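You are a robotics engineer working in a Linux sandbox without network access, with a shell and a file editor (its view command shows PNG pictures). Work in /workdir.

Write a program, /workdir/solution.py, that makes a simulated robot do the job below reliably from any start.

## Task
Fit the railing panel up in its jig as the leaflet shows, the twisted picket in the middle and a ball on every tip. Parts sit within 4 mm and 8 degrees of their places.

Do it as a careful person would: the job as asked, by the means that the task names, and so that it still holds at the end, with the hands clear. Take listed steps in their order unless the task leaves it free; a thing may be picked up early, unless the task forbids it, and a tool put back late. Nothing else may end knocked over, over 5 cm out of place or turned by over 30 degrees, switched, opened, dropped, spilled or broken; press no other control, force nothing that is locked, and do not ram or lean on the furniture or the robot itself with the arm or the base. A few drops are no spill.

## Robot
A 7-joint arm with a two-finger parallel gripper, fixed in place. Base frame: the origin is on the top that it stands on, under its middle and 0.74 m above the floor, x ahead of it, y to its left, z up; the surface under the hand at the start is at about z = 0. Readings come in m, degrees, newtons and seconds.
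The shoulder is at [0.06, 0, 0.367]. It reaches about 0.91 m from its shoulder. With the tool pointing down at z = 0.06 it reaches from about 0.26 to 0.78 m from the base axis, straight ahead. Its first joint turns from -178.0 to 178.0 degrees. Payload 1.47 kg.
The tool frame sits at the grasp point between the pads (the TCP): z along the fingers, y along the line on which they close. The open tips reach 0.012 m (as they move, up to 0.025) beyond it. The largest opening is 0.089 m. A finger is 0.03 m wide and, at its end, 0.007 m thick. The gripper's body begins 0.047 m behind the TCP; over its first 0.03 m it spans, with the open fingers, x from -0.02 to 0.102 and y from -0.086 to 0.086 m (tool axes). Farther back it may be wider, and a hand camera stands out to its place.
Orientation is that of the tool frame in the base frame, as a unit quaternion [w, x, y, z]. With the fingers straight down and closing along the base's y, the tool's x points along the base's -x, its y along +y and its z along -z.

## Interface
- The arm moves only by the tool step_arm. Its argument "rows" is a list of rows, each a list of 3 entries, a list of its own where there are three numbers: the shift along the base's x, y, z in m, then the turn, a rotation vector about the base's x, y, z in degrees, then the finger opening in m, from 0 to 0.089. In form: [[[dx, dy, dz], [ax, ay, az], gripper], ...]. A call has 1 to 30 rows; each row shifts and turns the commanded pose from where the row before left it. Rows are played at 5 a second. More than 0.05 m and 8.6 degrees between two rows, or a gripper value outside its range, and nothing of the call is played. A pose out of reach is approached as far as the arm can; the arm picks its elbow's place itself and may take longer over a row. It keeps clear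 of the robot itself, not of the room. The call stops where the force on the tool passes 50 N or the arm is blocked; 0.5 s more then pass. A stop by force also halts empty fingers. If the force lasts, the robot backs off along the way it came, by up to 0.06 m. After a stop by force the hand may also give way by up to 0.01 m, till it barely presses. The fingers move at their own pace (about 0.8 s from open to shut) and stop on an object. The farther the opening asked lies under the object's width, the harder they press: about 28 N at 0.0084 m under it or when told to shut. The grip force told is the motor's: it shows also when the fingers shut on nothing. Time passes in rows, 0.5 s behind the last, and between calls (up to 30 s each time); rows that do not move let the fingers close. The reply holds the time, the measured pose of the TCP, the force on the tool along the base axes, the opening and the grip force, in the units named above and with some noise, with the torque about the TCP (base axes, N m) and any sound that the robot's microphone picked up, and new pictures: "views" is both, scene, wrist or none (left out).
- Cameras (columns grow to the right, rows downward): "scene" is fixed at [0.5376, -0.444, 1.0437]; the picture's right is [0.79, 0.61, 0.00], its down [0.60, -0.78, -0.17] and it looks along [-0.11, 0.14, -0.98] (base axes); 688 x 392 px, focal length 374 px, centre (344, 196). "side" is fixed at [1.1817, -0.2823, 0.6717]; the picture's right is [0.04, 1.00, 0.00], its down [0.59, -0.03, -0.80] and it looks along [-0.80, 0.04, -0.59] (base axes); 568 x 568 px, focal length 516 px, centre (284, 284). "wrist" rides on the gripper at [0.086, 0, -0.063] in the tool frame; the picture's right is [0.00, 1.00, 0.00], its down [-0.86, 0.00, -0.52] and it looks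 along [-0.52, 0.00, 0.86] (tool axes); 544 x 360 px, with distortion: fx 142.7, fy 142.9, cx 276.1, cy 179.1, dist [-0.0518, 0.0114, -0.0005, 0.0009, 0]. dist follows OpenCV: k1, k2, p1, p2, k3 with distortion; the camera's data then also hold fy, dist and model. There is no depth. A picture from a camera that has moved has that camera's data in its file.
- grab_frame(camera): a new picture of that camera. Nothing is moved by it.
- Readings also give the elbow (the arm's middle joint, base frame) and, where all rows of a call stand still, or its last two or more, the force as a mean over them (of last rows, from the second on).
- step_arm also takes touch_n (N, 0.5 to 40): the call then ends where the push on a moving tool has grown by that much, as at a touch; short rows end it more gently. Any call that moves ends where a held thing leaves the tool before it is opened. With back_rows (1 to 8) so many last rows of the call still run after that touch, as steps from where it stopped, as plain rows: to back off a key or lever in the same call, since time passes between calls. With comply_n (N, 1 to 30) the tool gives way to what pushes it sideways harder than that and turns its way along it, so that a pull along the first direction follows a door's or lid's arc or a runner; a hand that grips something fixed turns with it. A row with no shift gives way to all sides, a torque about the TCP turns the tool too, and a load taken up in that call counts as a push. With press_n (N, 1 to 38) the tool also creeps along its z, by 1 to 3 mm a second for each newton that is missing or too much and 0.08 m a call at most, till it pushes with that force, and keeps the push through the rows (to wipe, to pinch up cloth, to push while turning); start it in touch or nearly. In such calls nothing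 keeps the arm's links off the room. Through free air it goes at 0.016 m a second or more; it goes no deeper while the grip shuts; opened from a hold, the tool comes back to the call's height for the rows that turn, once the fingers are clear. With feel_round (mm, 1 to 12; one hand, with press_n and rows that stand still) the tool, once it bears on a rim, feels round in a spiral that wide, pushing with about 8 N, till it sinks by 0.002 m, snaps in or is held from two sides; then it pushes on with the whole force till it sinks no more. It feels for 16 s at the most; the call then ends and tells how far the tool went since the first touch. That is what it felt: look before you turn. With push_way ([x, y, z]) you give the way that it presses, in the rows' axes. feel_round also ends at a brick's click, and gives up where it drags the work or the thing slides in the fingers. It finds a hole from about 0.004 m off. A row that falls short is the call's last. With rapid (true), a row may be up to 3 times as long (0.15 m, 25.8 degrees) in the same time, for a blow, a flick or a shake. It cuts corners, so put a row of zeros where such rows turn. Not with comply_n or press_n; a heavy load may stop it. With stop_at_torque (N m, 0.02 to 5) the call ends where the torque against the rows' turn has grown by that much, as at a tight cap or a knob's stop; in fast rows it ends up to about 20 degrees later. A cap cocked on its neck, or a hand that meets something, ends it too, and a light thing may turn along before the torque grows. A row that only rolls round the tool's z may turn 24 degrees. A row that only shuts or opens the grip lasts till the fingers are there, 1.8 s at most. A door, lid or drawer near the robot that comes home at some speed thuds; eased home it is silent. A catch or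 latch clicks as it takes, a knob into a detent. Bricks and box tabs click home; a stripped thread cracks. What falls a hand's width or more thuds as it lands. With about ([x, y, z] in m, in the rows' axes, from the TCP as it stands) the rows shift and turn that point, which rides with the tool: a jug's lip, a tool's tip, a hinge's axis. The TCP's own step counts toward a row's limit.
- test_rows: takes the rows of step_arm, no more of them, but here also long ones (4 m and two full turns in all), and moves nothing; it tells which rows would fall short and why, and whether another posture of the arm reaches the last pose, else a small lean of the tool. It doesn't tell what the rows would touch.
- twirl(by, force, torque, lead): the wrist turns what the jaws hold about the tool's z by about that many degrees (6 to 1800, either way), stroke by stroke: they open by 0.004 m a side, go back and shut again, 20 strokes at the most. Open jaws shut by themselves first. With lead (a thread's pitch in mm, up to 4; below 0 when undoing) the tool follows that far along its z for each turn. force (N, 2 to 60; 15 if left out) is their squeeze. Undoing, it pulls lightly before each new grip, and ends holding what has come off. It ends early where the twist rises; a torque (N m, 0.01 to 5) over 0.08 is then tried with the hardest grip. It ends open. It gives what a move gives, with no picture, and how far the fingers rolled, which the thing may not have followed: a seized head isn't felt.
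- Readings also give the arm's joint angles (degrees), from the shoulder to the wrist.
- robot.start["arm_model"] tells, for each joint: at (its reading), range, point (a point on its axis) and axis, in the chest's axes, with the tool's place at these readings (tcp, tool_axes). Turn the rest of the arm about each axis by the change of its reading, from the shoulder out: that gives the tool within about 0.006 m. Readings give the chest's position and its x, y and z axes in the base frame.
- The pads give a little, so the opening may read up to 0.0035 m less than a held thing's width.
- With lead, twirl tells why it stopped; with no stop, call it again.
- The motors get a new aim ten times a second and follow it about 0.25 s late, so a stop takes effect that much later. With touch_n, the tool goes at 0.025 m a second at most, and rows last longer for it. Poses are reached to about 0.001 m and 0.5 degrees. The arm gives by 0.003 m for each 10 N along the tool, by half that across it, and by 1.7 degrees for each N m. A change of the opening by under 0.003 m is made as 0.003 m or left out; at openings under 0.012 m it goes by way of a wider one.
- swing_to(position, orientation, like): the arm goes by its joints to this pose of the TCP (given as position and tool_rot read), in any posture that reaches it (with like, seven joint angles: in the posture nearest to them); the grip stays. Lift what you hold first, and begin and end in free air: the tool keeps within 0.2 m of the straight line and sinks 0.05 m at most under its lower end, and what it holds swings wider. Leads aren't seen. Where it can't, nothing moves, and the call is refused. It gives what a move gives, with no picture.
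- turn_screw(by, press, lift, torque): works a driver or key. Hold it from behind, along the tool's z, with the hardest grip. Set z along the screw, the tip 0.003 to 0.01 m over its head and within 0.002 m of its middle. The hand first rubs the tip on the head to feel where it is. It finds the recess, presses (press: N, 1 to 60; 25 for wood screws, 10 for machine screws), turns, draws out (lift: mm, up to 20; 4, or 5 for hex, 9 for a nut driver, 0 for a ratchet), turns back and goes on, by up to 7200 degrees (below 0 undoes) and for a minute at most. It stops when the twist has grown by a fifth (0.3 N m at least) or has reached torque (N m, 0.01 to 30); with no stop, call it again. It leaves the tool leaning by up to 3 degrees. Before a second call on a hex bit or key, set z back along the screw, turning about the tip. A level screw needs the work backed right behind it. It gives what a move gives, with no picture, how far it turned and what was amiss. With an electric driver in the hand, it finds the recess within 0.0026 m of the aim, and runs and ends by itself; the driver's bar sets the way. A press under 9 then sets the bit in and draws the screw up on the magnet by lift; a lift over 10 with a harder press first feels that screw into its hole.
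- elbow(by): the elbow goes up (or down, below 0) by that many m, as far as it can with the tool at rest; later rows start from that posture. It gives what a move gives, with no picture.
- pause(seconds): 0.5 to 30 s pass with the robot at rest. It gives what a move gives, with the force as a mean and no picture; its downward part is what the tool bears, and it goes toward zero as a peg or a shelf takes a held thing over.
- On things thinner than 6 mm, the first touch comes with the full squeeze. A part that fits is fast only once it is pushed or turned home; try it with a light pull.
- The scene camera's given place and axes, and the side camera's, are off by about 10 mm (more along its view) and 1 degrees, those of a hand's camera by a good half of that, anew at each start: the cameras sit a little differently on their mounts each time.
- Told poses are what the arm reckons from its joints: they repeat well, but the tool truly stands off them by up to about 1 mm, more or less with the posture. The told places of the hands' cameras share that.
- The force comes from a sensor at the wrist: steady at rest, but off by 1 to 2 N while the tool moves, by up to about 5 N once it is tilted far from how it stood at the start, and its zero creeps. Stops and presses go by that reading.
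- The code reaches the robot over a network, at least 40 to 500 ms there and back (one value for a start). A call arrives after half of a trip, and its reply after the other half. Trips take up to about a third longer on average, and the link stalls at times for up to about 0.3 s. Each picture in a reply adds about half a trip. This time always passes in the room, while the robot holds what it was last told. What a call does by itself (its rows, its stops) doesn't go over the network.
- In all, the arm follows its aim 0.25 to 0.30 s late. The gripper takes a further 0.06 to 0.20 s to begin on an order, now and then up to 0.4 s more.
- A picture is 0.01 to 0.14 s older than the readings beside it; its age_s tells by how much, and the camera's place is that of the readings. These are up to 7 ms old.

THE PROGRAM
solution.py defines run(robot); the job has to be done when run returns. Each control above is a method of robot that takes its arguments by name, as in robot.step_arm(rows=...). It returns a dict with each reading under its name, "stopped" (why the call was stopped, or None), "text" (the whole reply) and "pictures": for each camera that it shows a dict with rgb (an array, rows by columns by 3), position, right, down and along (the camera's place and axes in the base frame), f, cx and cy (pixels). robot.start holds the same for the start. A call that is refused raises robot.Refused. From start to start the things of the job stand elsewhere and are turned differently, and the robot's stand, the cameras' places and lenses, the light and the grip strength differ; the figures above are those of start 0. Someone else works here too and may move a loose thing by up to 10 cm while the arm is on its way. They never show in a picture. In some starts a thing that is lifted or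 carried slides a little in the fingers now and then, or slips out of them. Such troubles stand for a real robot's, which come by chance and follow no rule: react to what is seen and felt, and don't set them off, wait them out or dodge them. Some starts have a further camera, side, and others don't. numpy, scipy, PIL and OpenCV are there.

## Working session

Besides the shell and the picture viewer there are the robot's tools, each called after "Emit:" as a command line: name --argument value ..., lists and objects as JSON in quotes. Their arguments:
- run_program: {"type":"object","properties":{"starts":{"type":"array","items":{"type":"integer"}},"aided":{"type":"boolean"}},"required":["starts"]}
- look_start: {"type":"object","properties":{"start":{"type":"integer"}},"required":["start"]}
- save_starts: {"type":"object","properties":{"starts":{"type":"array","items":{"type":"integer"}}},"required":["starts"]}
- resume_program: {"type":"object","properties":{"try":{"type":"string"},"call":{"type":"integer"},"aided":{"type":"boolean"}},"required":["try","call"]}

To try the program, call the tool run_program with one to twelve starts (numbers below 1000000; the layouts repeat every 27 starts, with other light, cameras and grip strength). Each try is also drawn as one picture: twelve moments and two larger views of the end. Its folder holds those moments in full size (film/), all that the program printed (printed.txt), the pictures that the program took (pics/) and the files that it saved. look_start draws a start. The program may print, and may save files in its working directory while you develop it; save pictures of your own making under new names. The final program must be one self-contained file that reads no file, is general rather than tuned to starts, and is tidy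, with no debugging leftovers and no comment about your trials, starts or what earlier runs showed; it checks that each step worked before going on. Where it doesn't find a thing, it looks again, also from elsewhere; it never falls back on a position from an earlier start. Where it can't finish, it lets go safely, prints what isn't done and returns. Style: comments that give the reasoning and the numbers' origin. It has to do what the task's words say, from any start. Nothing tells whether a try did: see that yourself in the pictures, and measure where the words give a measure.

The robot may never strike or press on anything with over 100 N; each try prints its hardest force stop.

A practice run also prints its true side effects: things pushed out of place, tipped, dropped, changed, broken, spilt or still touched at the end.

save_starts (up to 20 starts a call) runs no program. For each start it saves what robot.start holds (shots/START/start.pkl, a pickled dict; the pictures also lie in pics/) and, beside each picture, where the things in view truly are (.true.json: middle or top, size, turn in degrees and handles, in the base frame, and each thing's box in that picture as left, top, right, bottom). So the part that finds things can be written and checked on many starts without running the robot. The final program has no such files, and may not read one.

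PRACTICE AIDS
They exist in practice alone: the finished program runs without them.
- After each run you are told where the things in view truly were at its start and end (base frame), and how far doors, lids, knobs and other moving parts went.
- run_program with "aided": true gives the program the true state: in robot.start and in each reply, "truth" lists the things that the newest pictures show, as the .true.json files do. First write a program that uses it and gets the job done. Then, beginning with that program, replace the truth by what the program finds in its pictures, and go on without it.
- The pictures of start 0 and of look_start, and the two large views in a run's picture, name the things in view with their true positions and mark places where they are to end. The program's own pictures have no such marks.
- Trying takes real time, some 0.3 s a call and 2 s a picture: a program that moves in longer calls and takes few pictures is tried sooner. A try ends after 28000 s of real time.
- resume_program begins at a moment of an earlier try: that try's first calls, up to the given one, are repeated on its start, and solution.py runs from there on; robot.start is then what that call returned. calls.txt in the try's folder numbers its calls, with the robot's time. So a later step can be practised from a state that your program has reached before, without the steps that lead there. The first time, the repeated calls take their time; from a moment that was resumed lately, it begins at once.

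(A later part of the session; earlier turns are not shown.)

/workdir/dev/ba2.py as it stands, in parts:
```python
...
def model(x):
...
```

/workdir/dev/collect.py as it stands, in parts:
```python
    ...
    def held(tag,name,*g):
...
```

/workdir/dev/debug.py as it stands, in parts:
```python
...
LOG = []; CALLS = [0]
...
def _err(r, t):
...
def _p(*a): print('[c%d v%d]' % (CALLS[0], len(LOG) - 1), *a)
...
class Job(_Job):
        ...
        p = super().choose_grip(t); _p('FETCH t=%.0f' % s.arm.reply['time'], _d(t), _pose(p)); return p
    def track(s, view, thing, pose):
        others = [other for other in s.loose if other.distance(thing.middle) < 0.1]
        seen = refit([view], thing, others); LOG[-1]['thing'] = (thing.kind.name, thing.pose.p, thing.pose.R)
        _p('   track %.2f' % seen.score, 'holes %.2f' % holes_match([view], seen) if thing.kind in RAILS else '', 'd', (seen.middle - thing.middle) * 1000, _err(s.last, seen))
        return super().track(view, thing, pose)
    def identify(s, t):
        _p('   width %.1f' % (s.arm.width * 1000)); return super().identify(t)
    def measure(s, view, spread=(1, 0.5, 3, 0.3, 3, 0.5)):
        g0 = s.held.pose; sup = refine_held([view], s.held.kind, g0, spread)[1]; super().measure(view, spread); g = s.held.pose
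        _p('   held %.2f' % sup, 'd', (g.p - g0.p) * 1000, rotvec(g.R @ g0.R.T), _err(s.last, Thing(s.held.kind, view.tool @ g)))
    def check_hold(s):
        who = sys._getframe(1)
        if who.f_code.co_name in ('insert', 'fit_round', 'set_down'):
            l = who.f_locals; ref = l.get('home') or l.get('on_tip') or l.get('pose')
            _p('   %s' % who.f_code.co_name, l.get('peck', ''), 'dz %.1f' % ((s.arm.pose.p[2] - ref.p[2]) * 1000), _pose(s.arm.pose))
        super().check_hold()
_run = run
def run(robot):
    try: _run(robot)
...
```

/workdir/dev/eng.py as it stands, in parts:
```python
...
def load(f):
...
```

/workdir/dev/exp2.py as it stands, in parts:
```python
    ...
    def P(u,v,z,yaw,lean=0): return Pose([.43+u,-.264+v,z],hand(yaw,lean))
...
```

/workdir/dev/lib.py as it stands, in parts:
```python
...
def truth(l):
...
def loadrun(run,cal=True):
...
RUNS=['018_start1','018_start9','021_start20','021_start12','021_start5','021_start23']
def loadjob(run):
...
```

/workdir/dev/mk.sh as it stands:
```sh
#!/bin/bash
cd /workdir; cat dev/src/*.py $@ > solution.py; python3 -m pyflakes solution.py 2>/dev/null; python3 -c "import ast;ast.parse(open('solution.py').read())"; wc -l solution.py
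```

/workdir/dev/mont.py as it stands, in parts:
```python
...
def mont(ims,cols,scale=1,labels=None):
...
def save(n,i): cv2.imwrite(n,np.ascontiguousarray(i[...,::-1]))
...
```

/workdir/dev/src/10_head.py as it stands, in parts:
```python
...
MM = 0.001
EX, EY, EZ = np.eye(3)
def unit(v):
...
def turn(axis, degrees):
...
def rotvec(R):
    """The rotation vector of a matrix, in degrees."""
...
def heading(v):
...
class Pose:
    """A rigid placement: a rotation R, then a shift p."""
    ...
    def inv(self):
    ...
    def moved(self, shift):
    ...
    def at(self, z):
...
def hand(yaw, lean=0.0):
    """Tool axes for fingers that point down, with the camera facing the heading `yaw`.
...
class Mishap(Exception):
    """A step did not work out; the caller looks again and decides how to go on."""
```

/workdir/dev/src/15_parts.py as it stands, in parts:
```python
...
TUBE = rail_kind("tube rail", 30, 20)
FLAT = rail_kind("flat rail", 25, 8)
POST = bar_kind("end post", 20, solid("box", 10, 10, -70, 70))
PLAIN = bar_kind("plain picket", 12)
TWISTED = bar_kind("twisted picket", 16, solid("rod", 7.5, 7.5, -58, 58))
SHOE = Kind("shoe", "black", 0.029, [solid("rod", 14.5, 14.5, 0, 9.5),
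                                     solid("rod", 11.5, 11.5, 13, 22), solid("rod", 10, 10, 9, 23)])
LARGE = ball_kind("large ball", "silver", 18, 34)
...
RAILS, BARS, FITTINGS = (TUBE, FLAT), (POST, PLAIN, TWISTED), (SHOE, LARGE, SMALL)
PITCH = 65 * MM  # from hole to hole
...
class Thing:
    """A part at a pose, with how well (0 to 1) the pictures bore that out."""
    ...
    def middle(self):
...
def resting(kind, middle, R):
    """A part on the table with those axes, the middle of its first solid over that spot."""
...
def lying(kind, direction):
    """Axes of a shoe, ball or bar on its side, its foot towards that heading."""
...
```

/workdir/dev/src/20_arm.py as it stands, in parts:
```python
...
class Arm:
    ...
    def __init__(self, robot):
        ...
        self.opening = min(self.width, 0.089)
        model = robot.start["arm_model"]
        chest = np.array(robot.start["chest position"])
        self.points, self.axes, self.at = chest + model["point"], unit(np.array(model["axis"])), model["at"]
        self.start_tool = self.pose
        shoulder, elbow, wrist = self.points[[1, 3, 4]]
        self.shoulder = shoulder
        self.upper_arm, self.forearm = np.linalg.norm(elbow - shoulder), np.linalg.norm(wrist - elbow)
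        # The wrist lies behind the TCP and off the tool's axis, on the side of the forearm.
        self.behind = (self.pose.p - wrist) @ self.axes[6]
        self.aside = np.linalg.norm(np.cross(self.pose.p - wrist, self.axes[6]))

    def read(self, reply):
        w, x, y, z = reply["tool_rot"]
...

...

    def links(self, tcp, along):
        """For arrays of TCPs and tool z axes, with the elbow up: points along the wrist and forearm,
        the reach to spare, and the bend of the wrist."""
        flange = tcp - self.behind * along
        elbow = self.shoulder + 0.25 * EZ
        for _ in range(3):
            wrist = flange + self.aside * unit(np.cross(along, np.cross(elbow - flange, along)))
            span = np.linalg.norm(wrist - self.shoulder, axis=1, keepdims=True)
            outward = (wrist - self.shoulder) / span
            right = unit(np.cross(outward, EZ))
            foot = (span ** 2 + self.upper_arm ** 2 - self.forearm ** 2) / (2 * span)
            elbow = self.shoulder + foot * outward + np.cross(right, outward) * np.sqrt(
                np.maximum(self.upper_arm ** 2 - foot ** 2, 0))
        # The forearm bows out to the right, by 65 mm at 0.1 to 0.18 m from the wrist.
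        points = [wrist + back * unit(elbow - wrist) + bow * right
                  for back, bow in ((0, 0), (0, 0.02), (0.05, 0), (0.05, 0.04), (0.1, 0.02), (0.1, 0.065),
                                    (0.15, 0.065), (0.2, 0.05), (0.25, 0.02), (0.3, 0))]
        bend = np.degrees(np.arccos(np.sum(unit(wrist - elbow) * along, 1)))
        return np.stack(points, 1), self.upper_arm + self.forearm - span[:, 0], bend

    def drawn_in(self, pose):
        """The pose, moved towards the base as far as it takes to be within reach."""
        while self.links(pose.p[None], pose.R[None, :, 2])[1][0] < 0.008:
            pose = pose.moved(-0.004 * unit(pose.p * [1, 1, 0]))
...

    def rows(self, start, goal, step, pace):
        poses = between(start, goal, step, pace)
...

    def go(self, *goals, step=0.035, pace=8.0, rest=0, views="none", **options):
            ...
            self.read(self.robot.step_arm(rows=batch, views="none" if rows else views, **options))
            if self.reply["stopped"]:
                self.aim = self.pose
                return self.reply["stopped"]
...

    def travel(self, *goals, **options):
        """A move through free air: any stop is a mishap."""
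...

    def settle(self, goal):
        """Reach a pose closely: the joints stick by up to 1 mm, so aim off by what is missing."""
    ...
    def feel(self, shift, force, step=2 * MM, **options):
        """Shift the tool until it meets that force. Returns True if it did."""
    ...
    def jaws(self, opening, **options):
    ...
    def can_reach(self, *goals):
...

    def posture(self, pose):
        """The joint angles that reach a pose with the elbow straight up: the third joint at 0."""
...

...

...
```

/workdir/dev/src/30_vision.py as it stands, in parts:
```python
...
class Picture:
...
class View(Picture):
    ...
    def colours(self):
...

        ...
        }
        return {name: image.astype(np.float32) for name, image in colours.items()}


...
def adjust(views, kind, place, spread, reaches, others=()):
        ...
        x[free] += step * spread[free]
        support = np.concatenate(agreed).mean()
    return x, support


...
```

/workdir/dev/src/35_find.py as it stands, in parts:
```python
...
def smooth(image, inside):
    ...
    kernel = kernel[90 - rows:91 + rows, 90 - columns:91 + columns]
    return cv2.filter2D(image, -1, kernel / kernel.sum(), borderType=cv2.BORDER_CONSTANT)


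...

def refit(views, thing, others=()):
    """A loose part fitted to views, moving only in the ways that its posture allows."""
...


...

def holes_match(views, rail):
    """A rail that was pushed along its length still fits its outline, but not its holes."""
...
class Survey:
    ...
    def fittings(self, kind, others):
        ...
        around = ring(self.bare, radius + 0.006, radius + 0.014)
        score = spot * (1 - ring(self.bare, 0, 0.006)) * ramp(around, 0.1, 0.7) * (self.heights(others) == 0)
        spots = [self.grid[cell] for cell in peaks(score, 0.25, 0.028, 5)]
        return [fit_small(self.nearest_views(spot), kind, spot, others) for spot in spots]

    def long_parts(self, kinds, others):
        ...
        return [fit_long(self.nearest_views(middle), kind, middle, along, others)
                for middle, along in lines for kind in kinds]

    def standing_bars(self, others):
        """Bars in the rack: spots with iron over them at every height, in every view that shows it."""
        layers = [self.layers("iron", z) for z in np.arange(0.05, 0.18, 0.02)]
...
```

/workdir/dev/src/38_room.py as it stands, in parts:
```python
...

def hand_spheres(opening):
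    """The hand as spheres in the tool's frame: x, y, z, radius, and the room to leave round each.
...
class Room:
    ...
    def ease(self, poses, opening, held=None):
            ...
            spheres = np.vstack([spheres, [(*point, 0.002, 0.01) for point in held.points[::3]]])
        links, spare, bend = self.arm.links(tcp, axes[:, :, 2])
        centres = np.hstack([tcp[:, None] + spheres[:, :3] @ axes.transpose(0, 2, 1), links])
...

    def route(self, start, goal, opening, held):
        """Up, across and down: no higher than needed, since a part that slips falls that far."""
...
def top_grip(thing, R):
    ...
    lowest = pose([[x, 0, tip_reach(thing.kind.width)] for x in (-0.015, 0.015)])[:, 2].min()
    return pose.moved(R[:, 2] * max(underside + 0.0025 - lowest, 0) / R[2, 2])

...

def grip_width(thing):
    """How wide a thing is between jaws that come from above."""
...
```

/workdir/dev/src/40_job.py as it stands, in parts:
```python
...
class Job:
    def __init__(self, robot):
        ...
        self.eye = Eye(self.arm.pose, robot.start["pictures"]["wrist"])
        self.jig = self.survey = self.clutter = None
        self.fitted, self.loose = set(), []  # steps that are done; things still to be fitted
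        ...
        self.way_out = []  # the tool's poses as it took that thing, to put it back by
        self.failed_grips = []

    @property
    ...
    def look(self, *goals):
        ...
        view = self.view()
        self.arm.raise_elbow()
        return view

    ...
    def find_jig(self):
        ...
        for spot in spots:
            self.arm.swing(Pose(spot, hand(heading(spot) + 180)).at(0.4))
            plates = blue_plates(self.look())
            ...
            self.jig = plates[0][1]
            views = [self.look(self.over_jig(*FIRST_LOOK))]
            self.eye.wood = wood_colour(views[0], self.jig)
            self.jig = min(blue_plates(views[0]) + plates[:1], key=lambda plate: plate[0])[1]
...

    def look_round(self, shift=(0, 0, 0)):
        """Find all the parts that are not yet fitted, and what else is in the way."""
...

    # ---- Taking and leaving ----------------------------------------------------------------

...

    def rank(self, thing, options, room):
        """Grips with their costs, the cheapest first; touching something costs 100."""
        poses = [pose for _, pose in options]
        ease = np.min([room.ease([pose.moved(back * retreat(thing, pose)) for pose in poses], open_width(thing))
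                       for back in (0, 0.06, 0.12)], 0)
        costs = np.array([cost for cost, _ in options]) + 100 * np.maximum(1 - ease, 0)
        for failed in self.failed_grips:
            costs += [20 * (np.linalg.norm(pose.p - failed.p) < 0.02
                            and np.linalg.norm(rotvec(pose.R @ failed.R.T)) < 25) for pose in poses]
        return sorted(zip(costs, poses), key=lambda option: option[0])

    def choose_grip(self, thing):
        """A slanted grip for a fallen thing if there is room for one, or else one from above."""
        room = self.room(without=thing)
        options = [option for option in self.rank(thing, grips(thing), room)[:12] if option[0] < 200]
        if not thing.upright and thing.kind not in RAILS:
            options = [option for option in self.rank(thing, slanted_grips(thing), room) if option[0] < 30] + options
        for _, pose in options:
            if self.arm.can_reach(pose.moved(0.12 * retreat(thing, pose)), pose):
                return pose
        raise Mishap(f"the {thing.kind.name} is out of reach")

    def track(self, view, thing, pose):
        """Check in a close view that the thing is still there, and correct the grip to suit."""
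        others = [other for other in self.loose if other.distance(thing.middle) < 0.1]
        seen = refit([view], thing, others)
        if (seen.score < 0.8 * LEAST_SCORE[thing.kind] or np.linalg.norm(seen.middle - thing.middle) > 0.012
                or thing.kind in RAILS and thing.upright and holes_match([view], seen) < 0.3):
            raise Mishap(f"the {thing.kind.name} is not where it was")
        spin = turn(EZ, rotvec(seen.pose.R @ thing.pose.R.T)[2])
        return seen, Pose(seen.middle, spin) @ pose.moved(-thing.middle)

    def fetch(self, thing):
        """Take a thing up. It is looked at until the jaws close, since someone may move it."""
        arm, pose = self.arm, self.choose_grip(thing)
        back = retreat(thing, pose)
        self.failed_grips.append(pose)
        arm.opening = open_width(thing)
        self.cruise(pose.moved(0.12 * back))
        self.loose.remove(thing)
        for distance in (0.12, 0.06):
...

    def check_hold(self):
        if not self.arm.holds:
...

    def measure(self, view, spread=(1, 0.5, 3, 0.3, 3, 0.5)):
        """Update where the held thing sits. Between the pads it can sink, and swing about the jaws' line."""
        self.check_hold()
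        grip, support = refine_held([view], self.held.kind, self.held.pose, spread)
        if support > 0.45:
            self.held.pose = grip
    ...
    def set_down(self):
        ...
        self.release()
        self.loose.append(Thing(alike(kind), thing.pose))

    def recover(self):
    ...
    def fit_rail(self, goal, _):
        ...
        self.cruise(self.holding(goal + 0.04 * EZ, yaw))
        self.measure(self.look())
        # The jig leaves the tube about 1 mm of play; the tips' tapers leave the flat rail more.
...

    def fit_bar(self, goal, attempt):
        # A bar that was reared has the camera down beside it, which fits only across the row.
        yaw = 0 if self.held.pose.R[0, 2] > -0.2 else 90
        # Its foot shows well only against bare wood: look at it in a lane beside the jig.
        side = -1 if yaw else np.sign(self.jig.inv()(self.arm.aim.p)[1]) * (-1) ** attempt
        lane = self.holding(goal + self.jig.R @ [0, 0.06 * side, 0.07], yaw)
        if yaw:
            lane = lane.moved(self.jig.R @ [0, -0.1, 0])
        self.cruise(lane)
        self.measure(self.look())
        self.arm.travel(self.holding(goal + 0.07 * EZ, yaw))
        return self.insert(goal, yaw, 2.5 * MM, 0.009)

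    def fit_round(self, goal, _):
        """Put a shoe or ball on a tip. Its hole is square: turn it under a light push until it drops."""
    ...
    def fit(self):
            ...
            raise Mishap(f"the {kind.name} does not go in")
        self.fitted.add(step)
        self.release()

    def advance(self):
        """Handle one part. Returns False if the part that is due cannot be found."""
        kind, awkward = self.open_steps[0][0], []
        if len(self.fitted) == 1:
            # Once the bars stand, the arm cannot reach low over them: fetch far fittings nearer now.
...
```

```bash
cd /workdir && python3 - <<'E'
def sub(f,a,b):
    s=open(f).read(); assert a in s,(f,a); open(f,'w').write(s.replace(a,b,1))
def cut(f,a,b,new):
    s=open(f).read(); i=s.index(a); j=s.index(b,i) if b else len(s); open(f,'w').write(s[:i]+new+s[j:])
f='dev/src/20_arm.py'
cut(f,'        model = robot.start["arm_model"]','    def read(','''        model = robot.start["arm_model"]
        points, axes = np.add(robot.start["chest position"], model["point"]), unit(np.array(model["axis"]))
        self.joints, self.first_pose = list(zip(points, axes, model["at"])), self.pose
        self.shoulder, elbow, wrist = points[[1, 3, 4]]
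        self.upper_arm, self.forearm = np.linalg.norm(elbow - self.shoulder), np.linalg.norm(wrist - elbow)
        # The wrist lies behind the TCP and off the tool's axis, on the side of the forearm.
        self.behind = (self.pose.p - wrist) @ axes[6]
        self.aside = np.linalg.norm(np.cross(self.pose.p - wrist, axes[6]))

''')
cut(f,'    def links(','    def rows(','''    def links(self, tcp, along):
        """For arrays of TCPs and tool z axes: where the wrist is, and the elbow if it is straight up."""
        flange = tcp - self.behind * along
        elbow = self.shoulder + 0.25 * EZ
        for _ in range(3):
            wrist = flange + self.aside * unit(np.cross(along, np.cross(elbow - flange, along)))
            span = np.linalg.norm(wrist - self.shoulder, axis=-1, keepdims=True)
            outward = (wrist - self.shoulder) / span
            foot = (span ** 2 + self.upper_arm ** 2 - self.forearm ** 2) / (2 * span)
            rise = np.sqrt(np.maximum(self.upper_arm ** 2 - foot ** 2, 0))
            elbow = self.shoulder + foot * outward + rise * unit(np.cross(np.cross(outward, EZ), outward))
        return wrist, elbow

    def spare_reach(self, wrist):
        return self.upper_arm + self.forearm - np.linalg.norm(wrist - self.shoulder, axis=-1)

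    def drawn_in(self, pose):
        """The pose, moved towards the base as far as it takes to be within reach."""
        while self.spare_reach(self.links(pose.p, pose.R[:, 2])[0]) < 0.008:
            pose = pose.moved(-0.004 * unit(pose.p * [1, 1, 0]))
        return pose

''')
cut(f,'            if self.reply["stopped"]:\n','    def travel(','''            stopped = self.reply["stopped"] or next((key for key in self.reply if "out of reach" in key), None)
            if stopped:
                self.aim = self.pose
                return stopped
        return None

''')
cut(f,'    def posture(',None,'''    def tool_at(self, angles):
        tool = self.first_pose
        for (point, axis, first), angle in zip(self.joints[::-1], angles[::-1]):
            tool = Pose(point, turn(axis, angle - first)) @ tool.moved(-point)
        return tool

    def swing(self, pose, like):
        x, y, z, w = Rotation.from_matrix(pose.R).as_quat()
        self.read(self.robot.swing_to(position=pose.p.tolist(), orientation=[w, x, y, z], like=list(like)))
        self.aim = self.pose if self.reply["stopped"] else pose

    def swing_over(self, spot):
        """Go high over a spot, ending with the elbow up and the wrist unwound."""
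        self.travel(self.drawn_in(self.aim.at(0.42)))
        self.swing(Pose(spot, hand(heading(spot) + 180)).at(0.4), [heading(spot), 0, 0, 110, 0, 70, 0])

    def straighten(self):
        """Rows let the third joint drift, and the elbow with it, in the end to a stop or the wall.

        Bring it back towards 0 with the tool in place; in steps of 18 degrees the tool strays by 3 mm.
        """
        for _ in range(5):
            angles = np.array(self.reply["joint angles"])
            if abs(angles[2]) < 12:
                return
            third = angles[2] - np.clip(angles[2], -18, 18)

            def miss(others):
                tool = self.tool_at(np.insert(others, 2, third))
                return [*(tool.p - self.aim.p) / MM, *rotvec(tool.R @ self.aim.R.T)]

            like = np.insert(least_squares(miss, np.delete(angles, 2)).x, 2, third)
            if np.abs(like).max() > 170 or np.abs(like - angles).max() > 35:
                return
            try:
                self.swing(self.aim, like)
            except self.robot.Refused:
                return
''')
f='dev/src/30_vision.py'
sub(f,'support = np.concatenate(agreed).mean()','''# A glimpse of a few points proves nothing.
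        support = sum(map(np.sum, agreed)) / max(sum(map(len, agreed)), 30)''')
sub(f,'''        return {name: image.astype(np.float32) for name, image in colours.items()}''','''        colours = {name: image.astype(np.float32) for name, image in colours.items()}
        # Where the jig's blue fades into the wood, a thin line has the hue of silver.
        colours["silver"] = cv2.morphologyEx(colours["silver"], cv2.MORPH_OPEN, np.ones((3, 3)))
        return colours''')
f='dev/src/35_find.py'
sub(f,', borderType=cv2.BORDER_CONSTANT','')
cut(f,'def refit(','def holes_match','''def refit(views, thing, others=(), reaches=(6, 4, 3, 2, 1.5, 1.5)):
    """A loose part fitted to views, moving only in the ways that its posture allows."""
    kind, on_end = thing.kind, abs(thing.axis[2]) > 0.8
    if kind in FITTINGS:
        thing = refine(views, thing, [5, 5, 0.5, 0, 0, 0 if on_end else 25], reaches, Pose(thing.middle), others)
        if kind is LARGE:  # Its rim mirrors the wood, which may leave little of an outline.
            thing.score = max(0.3 * thing.score + 0.7 * fill(views, thing), 0.9 * thing.score)
        return thing
    if on_end:
        return refine(views, thing, [4, 4, 1, 0.3, 0.3, 0], reaches, None, others)
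    # What lies flat on the table stays there; only a thing that lies on something may slope and roll.
    free = thing.points[:, 2].min() > 1e-4 or 0.1 < abs(thing.pose.R[2, 1]) < 0.9
    return refine(views, thing, [8, 4, 4 * free, 3 * (free and kind in RAILS), 3 * free, 3], reaches,
                  Pose(thing.middle, turn(EZ, heading(thing.axis))), others)


def fit_small(views, kind, middle, others):
    """A shoe or ball near that spot: standing, on its side or, a shoe only, on its head."""
    postures = [np.eye(3)] + [lying(kind, direction) for direction in range(0, 360, 45)]
    if kind is SHOE:
        postures.append(turn(EX, 180))
    # A fallen posture has more freedom to fit, so it has to win by a margin.
    return max((refit(views, resting(kind, middle, R), others, (4, 3, 2, 1.5, 1.5)) for R in postures),
               key=lambda thing: thing.score + 0.06 * thing.upright)


def fit_long(views, kind, middle, direction, others):
    """A rail or a fallen bar along that line: on the table, on something else, or rolled."""
    if kind in BARS:
        guesses = [resting(kind, middle, lying(kind, direction))]
    else:
        guesses = [resting(kind, middle, turn(EZ, direction) @ turn(EX, roll))
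                   for roll in ((0, 90) if kind is TUBE else (0, 90, -37, 37))]
    guesses += [Thing(kind, guesses[0].pose.moved(height * EZ)) for height in (0.005, 0.014)]
    found = [refit(views, guess, others) for guess in guesses]
    # The plain posture has the least freedom to fit, so the others have to win by a margin.
    return max(found, key=lambda thing: thing.score + 0.1 * (thing is found[0]) + 0.05 * thing.upright)


''')
sub(f,'''        return [fit_small(self.nearest_views(spot), kind, spot, others) for spot in spots]''','''        return [fit_small(self.nearest_views(spot), kind, spot, others) for spot in spots
                if len(self.nearest_views(spot)) > 1]''')
sub(f,'''                for middle, along in lines for kind in kinds]''','''                for middle, along in lines for kind in kinds if len(self.nearest_views(middle)) > 1]''')
sub(f,'''(self.heights(others) == 0)
        poses = [Pose(self.grid[cell] + 0.096 * EZ, self.jig.R) for cell in peaks(score, 0.25, 0.025, 8)]''','''(self.heights(others) == 0)
        score *= (seen.min(1).sum(0) > 1.5) & (np.linalg.norm(self.grid - middle, axis=2) < 0.2)
        poses = [Pose(self.grid[cell] + 0.096 * EZ, self.jig.R) for cell in peaks(score, 0.17, 0.025, 8)]''')
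sub(f,'''    def standing_bars(self, others):
        """Bars in the rack: spots''','''    def standing_bars(self, middle, others):
        """Bars in a rack round `middle`: spots''')
f='dev/src/38_room.py'
cut(f,'        links, spare, bend =','    def route(','''        wrist, elbow = self.arm.links(tcp, axes[:, :, 2])
        forearm = unit(wrist - elbow)
        right = unit(np.cross(wrist - self.arm.shoulder, EZ))
        links = np.stack([wrist - back * forearm + bow * right for back, bow in FOREARM], 1)
        centres = np.hstack([tcp[:, None] + spheres[:, :3] @ axes.transpose(0, 2, 1), links])
        radii, margins = np.vstack([spheres[:, 3:], [(0.044, 0.02)] * len(FOREARM)]).T
        # Finger tips and the held part may come down to the table; nothing else may.
        above = np.where(radii > 0.01, centres[..., 2], np.inf)
        down, aside = (np.sum(axes[:, :, 2] * way, 1) for way in (np.cross(forearm, right), right))
        return np.min([
            ((np.minimum(self.clearance(centres), above) - radii) / margins).min(1),
            (self.arm.spare_reach(wrist) - 0.003) / 0.005,
            # Close to the base the elbow goes back, where there is a wall from 0.2 m on.
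            (np.sum((elbow - self.arm.shoulder) * np.cross(EZ, right), 1) + 0.14) / 0.04,
            # A wrist that is nearly straight (sine of its bend), or bent upwards, flips over.
            (np.hypot(down, aside) - 0.14) / 0.17,
            (135 - np.degrees(np.arctan2(np.abs(aside), down))) / 15], 0)

''')
sub(f,'def hand_spheres','''# Spheres along the forearm: how far back from the wrist, and how far it bows out to the right there.
FOREARM = ((0, 0), (0, 0.02), (0.05, 0), (0.05, 0.04), (0.1, 0.02), (0.1, 0.065), (0.15, 0.065), (0.2, 0.05),
           (0.25, 0.02), (0.3, 0))


def hand_spheres''')
sub(f,'underside + 0.0025 - lowest','underside + 0.0015 - lowest')
sub(f,'def grip_width(','''def way_out(thing, pose):
    """The tool's path as it lifts a thing that it took at that pose.

    A bar that is taken by one end would swing in the pads: it is reared with its foot on the table.
    """
    if thing.kind not in BARS or pose.R[2, 2] < -0.65:
        return [pose, pose.moved(0.04 * retreat(thing, pose))]
    up = thing.axis * np.sign(thing.axis @ (pose.p - thing.middle))
    foot = thing.middle - 0.09 * up
    turns = [turn(unit(np.cross(up, EZ)), angle) for angle in np.linspace(0, np.degrees(np.arccos(up[2])), 10)]
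    path = [Pose(pose.p, R @ pose.R).at((foot + R @ (pose.p - foot))[2]) for R in turns]
    return path + [path[-1].moved(0.04 * EZ)]


def grip_width(''')
f='dev/src/40_job.py'
sub(f,'self.arm.raise_elbow()\n        return view','self.arm.straighten()\n        return view')
sub(f,'self.arm.raise_elbow()','self.arm.straighten()')
sub(f,'self.arm.swing(Pose(spot, hand(heading(spot) + 180)).at(0.4))','self.arm.swing_over(spot)')
sub(f,'''        self.failed_grips = []
''','''        self.laid = None  # the thing that was last set down
        self.failures = []  # things, and grips on them, that came to nothing
''')
cut(f,'    def look_round(','    # ---- Taking','''    def look_round(self, shift):
        """Find all the parts that are not yet fitted, and what else is in the way."""
        wanted = Counter(alike(kind) for kind, _ in self.open_steps)
        panel, self.loose = self.panel(self.fitted), []

        def add(found):
            for thing, (failed, _) in product(found, self.failures):
                thing.score -= 0.08 * (thing.kind is failed.kind and failed.distance(thing.middle) < 0.02)
            chosen = select(found, wanted)
            wanted.subtract(thing.kind for thing in chosen)
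            self.loose += chosen

        self.arm.opening = 0.089
        views = self.look_from(TABLE_LOOKS, shift)
        if not self.survey:  # Views from afar settle the plate's direction best.
            self.jig = calibrate(self.jig_views + views, self.jig)[0]
        if wanted[POST] + wanted[PLAIN]:
            views += self.look_from(RACK_LOOKS, shift)
            add(Survey(views[-4:], self.jig).standing_bars(self.jig([-0.26, 0, 0]), panel))
        self.survey = Survey(views, self.jig)
        for kinds in (RAILS, (POST, PLAIN)):
            if any(wanted[kind] for kind in kinds):
                add(self.survey.long_parts([kind for kind in kinds if wanted[kind]], panel + self.loose))
        add([thing for kind in FITTINGS if wanted[kind] for thing in self.survey.fittings(kind, panel + self.loose)])
        self.clutter = self.survey.clutter(panel + self.loose)

    def find(self, kind):
        """A loose part of that kind. Of the pickets, the one nearest the base, as the rest hem it in."""
        for shift in (None, (0, 0, 0), (0.04, -0.04, 0.02), (-0.02, 0.03, 0)):
            if shift:
                self.look_round(self.jig.R @ shift)
            found = [thing for thing in self.loose if alike(thing.kind) is alike(kind)]
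            if found:
                return self.laid if self.laid in found else min(found, key=lambda thing: np.hypot(*thing.middle[:2]))
        return None

''')
sub(f,'''            views = [self.look(self.over_jig(*FIRST_LOOK))]
''','''            views = self.jig_views = [self.look(self.over_jig(*FIRST_LOOK))]
''')
sub(f,'self.jig = self.survey = self.clutter = None','self.jig = self.jig_views = self.survey = self.clutter = None')
cut(f,'    def rank(','    def check_hold(','''    def rank(self, thing, options, room):
        """Grips with their costs, the cheapest first; touching something costs 100."""
        costs, poses = zip(*options)
        paths = [[pose.moved(back * retreat(thing, pose)) for back in (0.12, 0.06)] + way_out(thing, pose)[::3]
                 for pose in poses]
        ease = np.min([room.ease(step, open_width(thing)) for step in zip(*paths)], 0)
        costs = costs + 100 * np.maximum(1 - ease, 0)
        for _, failed in self.failures:
            costs += [20 * (np.linalg.norm(pose.p - failed.p) < 0.02
                            and np.linalg.norm(rotvec(pose.R @ failed.R.T)) < 25) for pose in poses]
        return sorted(zip(costs, poses), key=lambda option: option[0])

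    def choose_grip(self, thing):
        """A slanted grip for a fallen thing if there is room for one, or else one from above.

        A bar is first laid out by its middle, where the jaws can tell whether it is twisted.
        """
        room = self.room(without=thing)
        options = [option for option in self.rank(thing, grips(thing), room)[:12] if option[0] < 200]
        if not thing.upright and (thing.kind in FITTINGS or thing.kind in BARS and thing is self.laid):
            options = [option for option in self.rank(thing, slanted_grips(thing), room) if option[0] < 30] + options
        for _, pose in options:
            if self.arm.can_reach(pose.moved(0.12 * retreat(thing, pose)), *way_out(thing, pose)):
                return pose
        self.failures.append((thing, Pose()))
        raise Mishap(f"the {thing.kind.name} is out of reach")

    def track(self, view, thing, pose):
        """Check in a close view that the thing is still there, and correct the grip to suit."""
        others = [other for other in self.loose if other.distance(thing.middle) < 0.1]
        # A wide search may catch a neighbour's stronger edge, so it has to fit clearly better.
        near, wide = refit([view], thing, others, (2, 1.5, 1.5)), refit([view], thing, others)
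        seen = wide if wide.score > near.score + 0.2 else near
        if (seen.score < 0.4 or np.linalg.norm(seen.middle - thing.middle) > 0.012
                or thing.kind in RAILS and thing.upright and holes_match([view], seen) < 0.4):
            raise Mishap(f"the {thing.kind.name} is not where it was")
        if thing.kind in BARS and thing.upright:  # Seen end on, it is placed worse than from afar.
            return thing, pose
        spin = turn(EZ, rotvec(seen.pose.R @ thing.pose.R.T)[2])
        return seen, Pose(seen.middle, spin) @ pose.moved(-thing.middle)

    def fetch(self, thing):
        """Take a thing up. It is looked at until the jaws close, since someone may move it."""
        arm, pose, known = self.arm, self.choose_grip(thing), thing is self.laid
        back = retreat(thing, pose)
        self.failures.append((thing, pose))
        arm.opening = open_width(thing)
        self.cruise(pose.moved(0.12 * back))
        self.loose.remove(thing)
        for distance in (0.12, 0.06):
            thing, pose = self.track(self.look(pose.moved(distance * back)), thing, pose)
        arm.settle(pose.moved(0.04 * back))
        arm.feel(-0.04 * back, 5, step=4 * MM, rest=2, views="wrist")
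        if np.linalg.norm(arm.pose.p - pose.p) > 0.005:
            raise Mishap(f"the fingers met something beside the {thing.kind.name}")
        if np.linalg.norm(self.track(self.view(), thing, pose)[1].p - arm.pose.p) > 0.006:
            raise Mishap(f"the {thing.kind.name} is not between the fingers")
        # 8.4 mm under the width gives the full squeeze.
        arm.jaws(grip_width(thing) - 0.012 if thing.kind is not TWISTED else 0)
        self.held, self.way_out = self.identify(thing, known), way_out(thing, arm.aim)
        self.failures.pop()
        arm.travel(*self.way_out[1:], step=0.012, pace=5)
        self.check_hold()

    def identify(self, thing, known):
        """What the jaws hold, going by its width, with its pose in the tool's frame."""
        width, kind, grip = self.arm.width, thing.kind, self.arm.pose.inv() @ thing.pose
        if kind is PLAIN and not known and width > 0.014:
            kind = TWISTED
        if kind in BARS and grip.R[2, 2] > 0:  # The end nearer the hand becomes the top.
            grip = grip @ Pose(R=turn(EY, 180))
        # A shoe may be caught by its neck, and the twisted picket by its plain end.
        short = grip_width(Thing(kind, thing.pose)) - width
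        if not self.arm.holds or not -0.003 < short < {SHOE: 0.009, TWISTED: 0.005}.get(kind, 0.003):
            raise Mishap(f"the jaws closed to {width / MM:.0f} mm, which is no {kind.name}")
        return Thing(kind, squared(grip))

''')
sub(f,'''    def measure(self, view, spread=(1, 0.5, 3, 0.3, 3, 0.5)):
        """Update where the held thing sits. Between the pads it can sink, and swing about the jaws' line."""
        self.check_hold()
        grip, support = refine_held([view], self.held.kind, self.held.pose, spread)
''','''    def measure(self):
        """Update where the held thing sits. Between the pads it can sink, and swing about the jaws' line."""
        view = self.look()
        self.check_hold()
        grip, support = refine_held([view], self.held.kind, self.held.pose, (1.5, 0.5, 3, 0.3, 3, 0.5))
''')
s=open(f).read().replace('self.measure(self.look())','self.measure()').replace('''        self.loose.append(Thing(alike(kind), thing.pose))
''','''        self.laid = thing
        self.loose.append(thing)
'''); open(f,'w').write(s)
cut(f,'    def fit_bar(','    def fit_round(','''    def fit_bar(self, goal, attempt):
        # A bar that was reared has the camera down beside it, and the wrist far out to that side.
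        room, yaws = self.room(), (0, 90, 270, 180)
        ease = np.minimum(*(room.ease([self.holding(goal + z * EZ, yaw) for yaw in yaws], self.arm.width + 0.014)
                            for z in (0, 0.07)))
        yaw = yaws[np.argmax(np.minimum(ease, 1))]
        # Its foot shows well only against bare wood: look at it in a lane beside the jig.
        side = {90: 1, 270: -1}.get(yaw, np.sign(self.jig.inv()(self.arm.aim.p)[1]) * (-1) ** attempt)
        self.cruise(self.holding(goal + self.jig.R @ [0, 0.06 * side, 0.06], yaw))
        self.measure()
        self.arm.travel(self.holding(goal + 0.05 * EZ, yaw))
        return self.insert(goal, yaw, 2.5 * MM, 0.009)

''')
sub(f,'''        self.fitted.add(step)
        self.release()
''','''        self.fitted.add(step)
        self.release()
        self.confirm(step)

    def confirm(self, step):
        pass
''')
f='dev/debug.py'
cut(f,'    def track(','    def check_hold','''    def track(s, view, thing, pose):
        others = [other for other in s.loose if other.distance(thing.middle) < 0.1]
        near, wide = refit([view], thing, others, (2, 1.5, 1.5)), refit([view], thing, others); LOG[-1]['thing'] = (thing.kind.name, thing.pose.p, thing.pose.R)
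        seen = wide if wide.score > near.score + 0.2 else near
        _p('   track %.2f %.2f' % (near.score, wide.score), 'holes %.2f' % holes_match([view], seen) if thing.kind in RAILS else '', 'd', (seen.middle - thing.middle) * 1000, _err(s.last, seen))
        return super().track(view, thing, pose)
    def identify(s, t, k):
        _p('   width %.1f' % (s.arm.width * 1000)); return super().identify(t, k)
    def look(s, *g):
        s.lv = super().look(*g); return s.lv
    def measure(s):
        g0 = s.held.pose; super().measure(); view = s.lv; g = s.held.pose; sup = refine_held([view], s.held.kind, g0, (1.5, 0.5, 3, 0.3, 3, 0.5))[1]
        _p('   held %.2f' % sup, 'd', (g.p - g0.p) * 1000, rotvec(g.R @ g0.R.T), _err(s.last, Thing(s.held.kind, view.tool @ g)))
    def confirm(s, step):
        u = step[1] * PITCH
        for tag, place in [('A', (u, 0, .27, 90)), ('B', (u, -.07, .25, 90, -15))] + [('C', (u, -.08, .11, 90))] * (step[0] in (SHOE, PLAIN)):
            s.cruise(s.over_jig(*place)); s.arm.opening = .089; s.look(); s.look(); LOG.pop(-2); LOG[-1].update(tag=tag, step=(step[0].name, step[1]))
''')
sub(f,"s.arm.opening = .089; s.look(); s.look(); LOG.pop(-2);","s.arm.jaws(.06); s.look();")
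E
dev/mk.sh dev/debug.py; python3 -c "import solution"; cd dev; cat > t14.py <<'E'
from lib import *
class R: start=pickle.load(open('/workdir/shots/0/start.pkl','rb'))
L,mk,eye,jig=loadjob('024_start0')
J=Job(R); J.eye=eye; J.jig=jig; J.survey=1
for a,fit in((6,[]),(36,STEPS[:3]),(55,STEPS[:3]),(78,STEPS[:5]),(89,STEPS[:5])):
    it=iter([[mk(l) for l in L[a:a+5]],[mk(l) for l in L[a+5:a+8]]]); J.look_from=lambda *k: next(it); J.fitted=set(fit); t0=time.time()
    J.look_round(0); print('%.0fs'%(time.time()-t0),'; '.join('%s%s%s %.2f' % (t.kind.name[:5], np.round(t.middle * 1000).astype(int), '' if t.upright else '(z%.2f)' % t.pose.R[2, 2], t.score) for t in J.loose))
    for t in J.loose:
        if t.kind in BARS and a==6: c,p=J.rank(t,grips(t),J.room(t))[0]; print('   ',t.middle*1000,c,np.degrees(np.arcsin(p.R[2,0])))
E
python3 t14.py
```

```text
1573 solution.py
12s end p[ 171 -374   99] 0.88; plain[ 170 -274   95] 0.82; end p[ 170 -324   98] 0.81; plain[ 170 -174   96] 0.80; plain[ 170 -224   96] 0.61; tube [ 419 -362   11] 0.86; flat [ 393 -469   14](z0.91) 0.82; small[ 683 -232   29] 1.00; small[ 597 -151   29] 1.00; small[ 711 -181   29] 0.99; shoe[ 667 -453    4] 0.93; shoe[ 735 -340    4] 0.93; large[ 668 -294   34] 0.87; large[ 605 -421   34] 0.86
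    [ 171.  -374.2   99.2] 70.88075939834508 0.0
    [ 170.4 -274.1   95.2] 29.925992206104127 8.0
    [ 169.7 -324.4   98.4] 97.4636444785609 0.0
    [ 169.9 -174.5   95.6] 70.23249328136444 35.0
    [ 170.2 -223.8   95.8] 70.14980471020402 22.0
9s plain[ 170 -274   95] 0.81; plain[ 169 -174   96] 0.80; plain[ 170 -223   96] 0.63; flat [ 393 -469   14](z0.91) 0.84; small[ 597 -150   29] 1.00; small[ 711 -181   29] 0.98; small[ 683 -232   29] 0.98; shoe[ 735 -340    4] 0.92; shoe[ 667 -453    4] 0.88; large[ 605 -421   34] 0.87; large[ 668 -294   34] 0.87
11s plain[ 170 -274   95] 0.81; plain[ 169 -224   95] 0.63; flat [ 393 -469   14](z0.91) 0.84; plain[ 454 -198    6](z0.00) 0.75; small[ 597 -150   29] 1.00; small[ 683 -232   29] 0.99; small[ 711 -182   29] 0.99; shoe[ 735 -340    4] 0.93; shoe[ 668 -453    4] 0.88; large[ 668 -294   34] 0.86; large[ 605 -421   34] 0.85
11s flat [ 393 -469   14](z0.91) 0.83; plain[ 422 -342   24](z-0.17) 0.65; small[ 597 -150   29] 1.00; small[ 683 -232   29] 1.00; small[ 711 -181   28] 0.99; shoe[ 735 -340    4] 0.93; shoe[ 668 -453    4] 0.89; large[ 668 -294   34] 0.88; large[ 605 -421   34] 0.87
12s flat [ 393 -469   14](z0.91) 0.86; plain[ 453 -350   10](z0.01) 0.83; small[ 711 -181   29] 1.00; small[ 683 -232   29] 0.98; small[ 597 -150   29] 0.98; shoe[ 735 -340    4] 0.94; shoe[ 667 -453    4] 0.93; large[ 605 -421   34] 0.86; large[ 668 -294   34] 0.86
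```

```bash
cd /workdir/dev; cat > t15.py <<'E'
from lib import *
def rep(views,jig,t):
    S=Survey(views,jig); vs=S.nearest_views(t.middle); o=''
    d=heading(t.axis); m=t.middle+[.003,.002,0]
    G=[resting(FLAT,m,turn(EZ,d)@turn(EX,r)) for r in(0,90,-37,37)]; G+=[Thing(FLAT,G[0].pose.moved(h*EZ)) for h in(.005,.014)]
    for g in G:
        f=refit(vs,g); o+=' | %.2f h%.2f r%.0f z%.0f'%(f.score,holes_match(vs,f),np.degrees(np.arcsin(f.pose.R[2,1])),f.middle[2]*1000)
    print(t.middle*1000,t.t['tilt'],o)
L,mk,eye,jig=loadjob('024_start0')
for a in(6,36): rep([mk(l) for l in L[a:a+5]],jig,[t for t in truth(L[a]) if t.kind is FLAT][0])
for run in RUNS:
    L,mk,eye,jig=loadrun(run); rep([mk(l) for l in L[:5]],jig,[t for t in truth(L[0]) if t.kind is FLAT][0])
E
python3 t15.py | grep -v jig
```

```text
[ 392. -468.   13.] 3  | 0.60 h0.50 r0 z4 | 0.55 h0.00 rnan z13 | 0.69 h0.71 r-25 z14 | 0.76 h0.62 r26 z14 | 0.72 h0.77 r4 z13 | 0.71 h0.77 r5 z14
[ 392. -468.   13.] 3  | 0.57 h0.50 r0 z4 | 0.56 h0.00 rnan z13 | 0.70 h0.71 r-29 z14 | 0.75 h0.66 r26 z14 | 0.72 h0.77 r6 z13 | 0.73 h0.78 r6 z14
[ 429. -447.   16.] 0  | 0.64 h0.50 r0 z4 | 0.48 h0.00 r90 z13 | 0.89 h0.90 r-24 z17 | 0.81 h0.84 r25 z17 | 0.92 h0.92 r-6 z17 | 0.92 h0.92 r-6 z17
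[ 505. -462.   15.] 4  | 0.53 h0.40 r0 z4 | 0.34 h0.00 r90 z13 | 0.86 h0.76 r-23 z16 | 0.74 h0.78 r25 z16 | 0.80 h0.80 r2 z16 | 0.81 h0.80 r2 z16
[ 432. -404.    4.] 0  | 0.86 h0.91 r0 z4 | 0.38 h0.00 r90 z13 | 0.92 h0.90 r-22 z5 | 0.85 h0.90 r22 z6 | 0.86 h0.91 r-3 z5 | 0.86 h0.92 r-3 z5
[ 432. -428.   16.] 0  | 0.55 h0.42 r0 z4 | 0.48 h0.00 r90 z13 | 0.88 h0.84 r-23 z17 | 0.78 h0.84 r26 z17 | 0.79 h0.86 r1 z16 | 0.79 h0.86 r1 z16
[ 390. -480.    4.] 0  | 0.93 h0.90 r0 z4 | 0.60 h0.00 r90 z13 | 0.81 h0.84 r-28 z5 | 0.82 h0.67 r26 z6 | 0.92 h0.90 r1 z6 | 0.92 h0.90 r1 z6
[ 518. -423.   16.] 4  | 0.52 h0.35 r0 z4 | 0.50 h0.00 r90 z13 | 0.83 h0.71 r-27 z16 | 0.73 h0.74 r23 z17 | 0.79 h0.72 r2 z16 | 0.79 h0.72 r2 z16/workdir/dev/t15.py:7: RuntimeWarning: invalid value encountered in arcsin
  f=refit(vs,g); o+=' | %.2f h%.2f r%.0f z%.0f'%(f.score,holes_match(vs,f),np.degrees(np.arcsin(f.pose.R[2,1])),f.middle[2]*1000)
```

```bash
cd /workdir && python3 - <<'E'
def sub(f,a,b):
    s=open(f).read(); assert a in s,(f,a); open(f,'w').write(s.replace(a,b,1))
def cut(f,a,b,new):
    s=open(f).read(); i=s.index(a); j=s.index(b,i) if b else len(s); open(f,'w').write(s[:i]+new+s[j:])
f='dev/src/35_find.py'
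cut(f,'    # What lies flat','def fit_small','''    # What lies flat on the table stays there; only a thing that lies on something may slope.
    free = thing.points[:, 2].min() > 1e-4
    return refine(views, thing, [8, 4, 4 * free, free and kind in RAILS, 3 * free, 3], reaches,
                  Pose(thing.middle, turn(EZ, heading(thing.axis))), others)


''')
cut(f,'def fit_long','def holes_match','''def fit_long(views, kind, middle, direction, others):
    """A rail or a fallen bar along that line: on the table, on something else or, a rail, on edge."""
    guesses = [resting(kind, middle, lying(kind, direction) if kind in BARS else turn(EZ, direction))]
    guesses += [Thing(kind, guesses[0].pose.moved(height * EZ)) for height in (0.005, 0.014)]
    if kind in RAILS:
        guesses.append(resting(kind, middle, turn(EZ, direction) @ turn(EX, 90)))
    found = [refit(views, guess, others) for guess in guesses]
    # The plain posture has the least freedom to fit, so the others have to win by a margin.
    return max(found, key=lambda thing: thing.score + 0.08 * (thing is found[0]))


''')
E
dev/mk.sh dev/debug.py; python3 - <<'E'
import sys; sys.path.insert(0,'/workdir/dev')
from lib import *
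import json
ims=[]
for s in (3,14,16):
    r=pickle.load(open(f'/workdir/shots/{s}/start.pkl','rb')); P=Picture(r['pictures']['side']) if 'side' in r['pictures'] else Picture(r['pictures']['scene'])
    t=[t for t in json.load(open(f'/workdir/shots/{s}/pics/000_scene.true.json'))['things'] if 'flat' in t['name']][0]; print(t)
    c=P.project(np.array(t['centre'])).astype(int); ims.append(P.data['rgb'][c[1]-60:c[1]+90,max(c[0]-70,0):c[0]+70])
save('/workdir/v/a.png',mont(ims,3,3))
E
```

```text
1571 solution.py
{'name': 'punched flat rail', 'centre': [0.346, -0.471, 0.011], 'size': [0.3, 0.025, 0.008], 'yaw': -4.0, 'tilt': 39, 'foot_top_z': [0.0, 0.022], 'box': [246, 270, 367, 290]}
{'name': 'punched flat rail', 'centre': [0.342, -0.471, 0.011], 'size': [0.3, 0.025, 0.008], 'yaw': -4.0, 'tilt': 36, 'foot_top_z': [0.0, 0.021], 'box': [227, 210, 326, 288]}
{'name': 'punched flat rail', 'centre': [0.51, -0.473, 0.011], 'size': [0.3, 0.025, 0.008], 'yaw': 8.0, 'tilt': 37, 'foot_top_z': [0.0, 0.021], 'box': [288, 205, 357, 299]}
```

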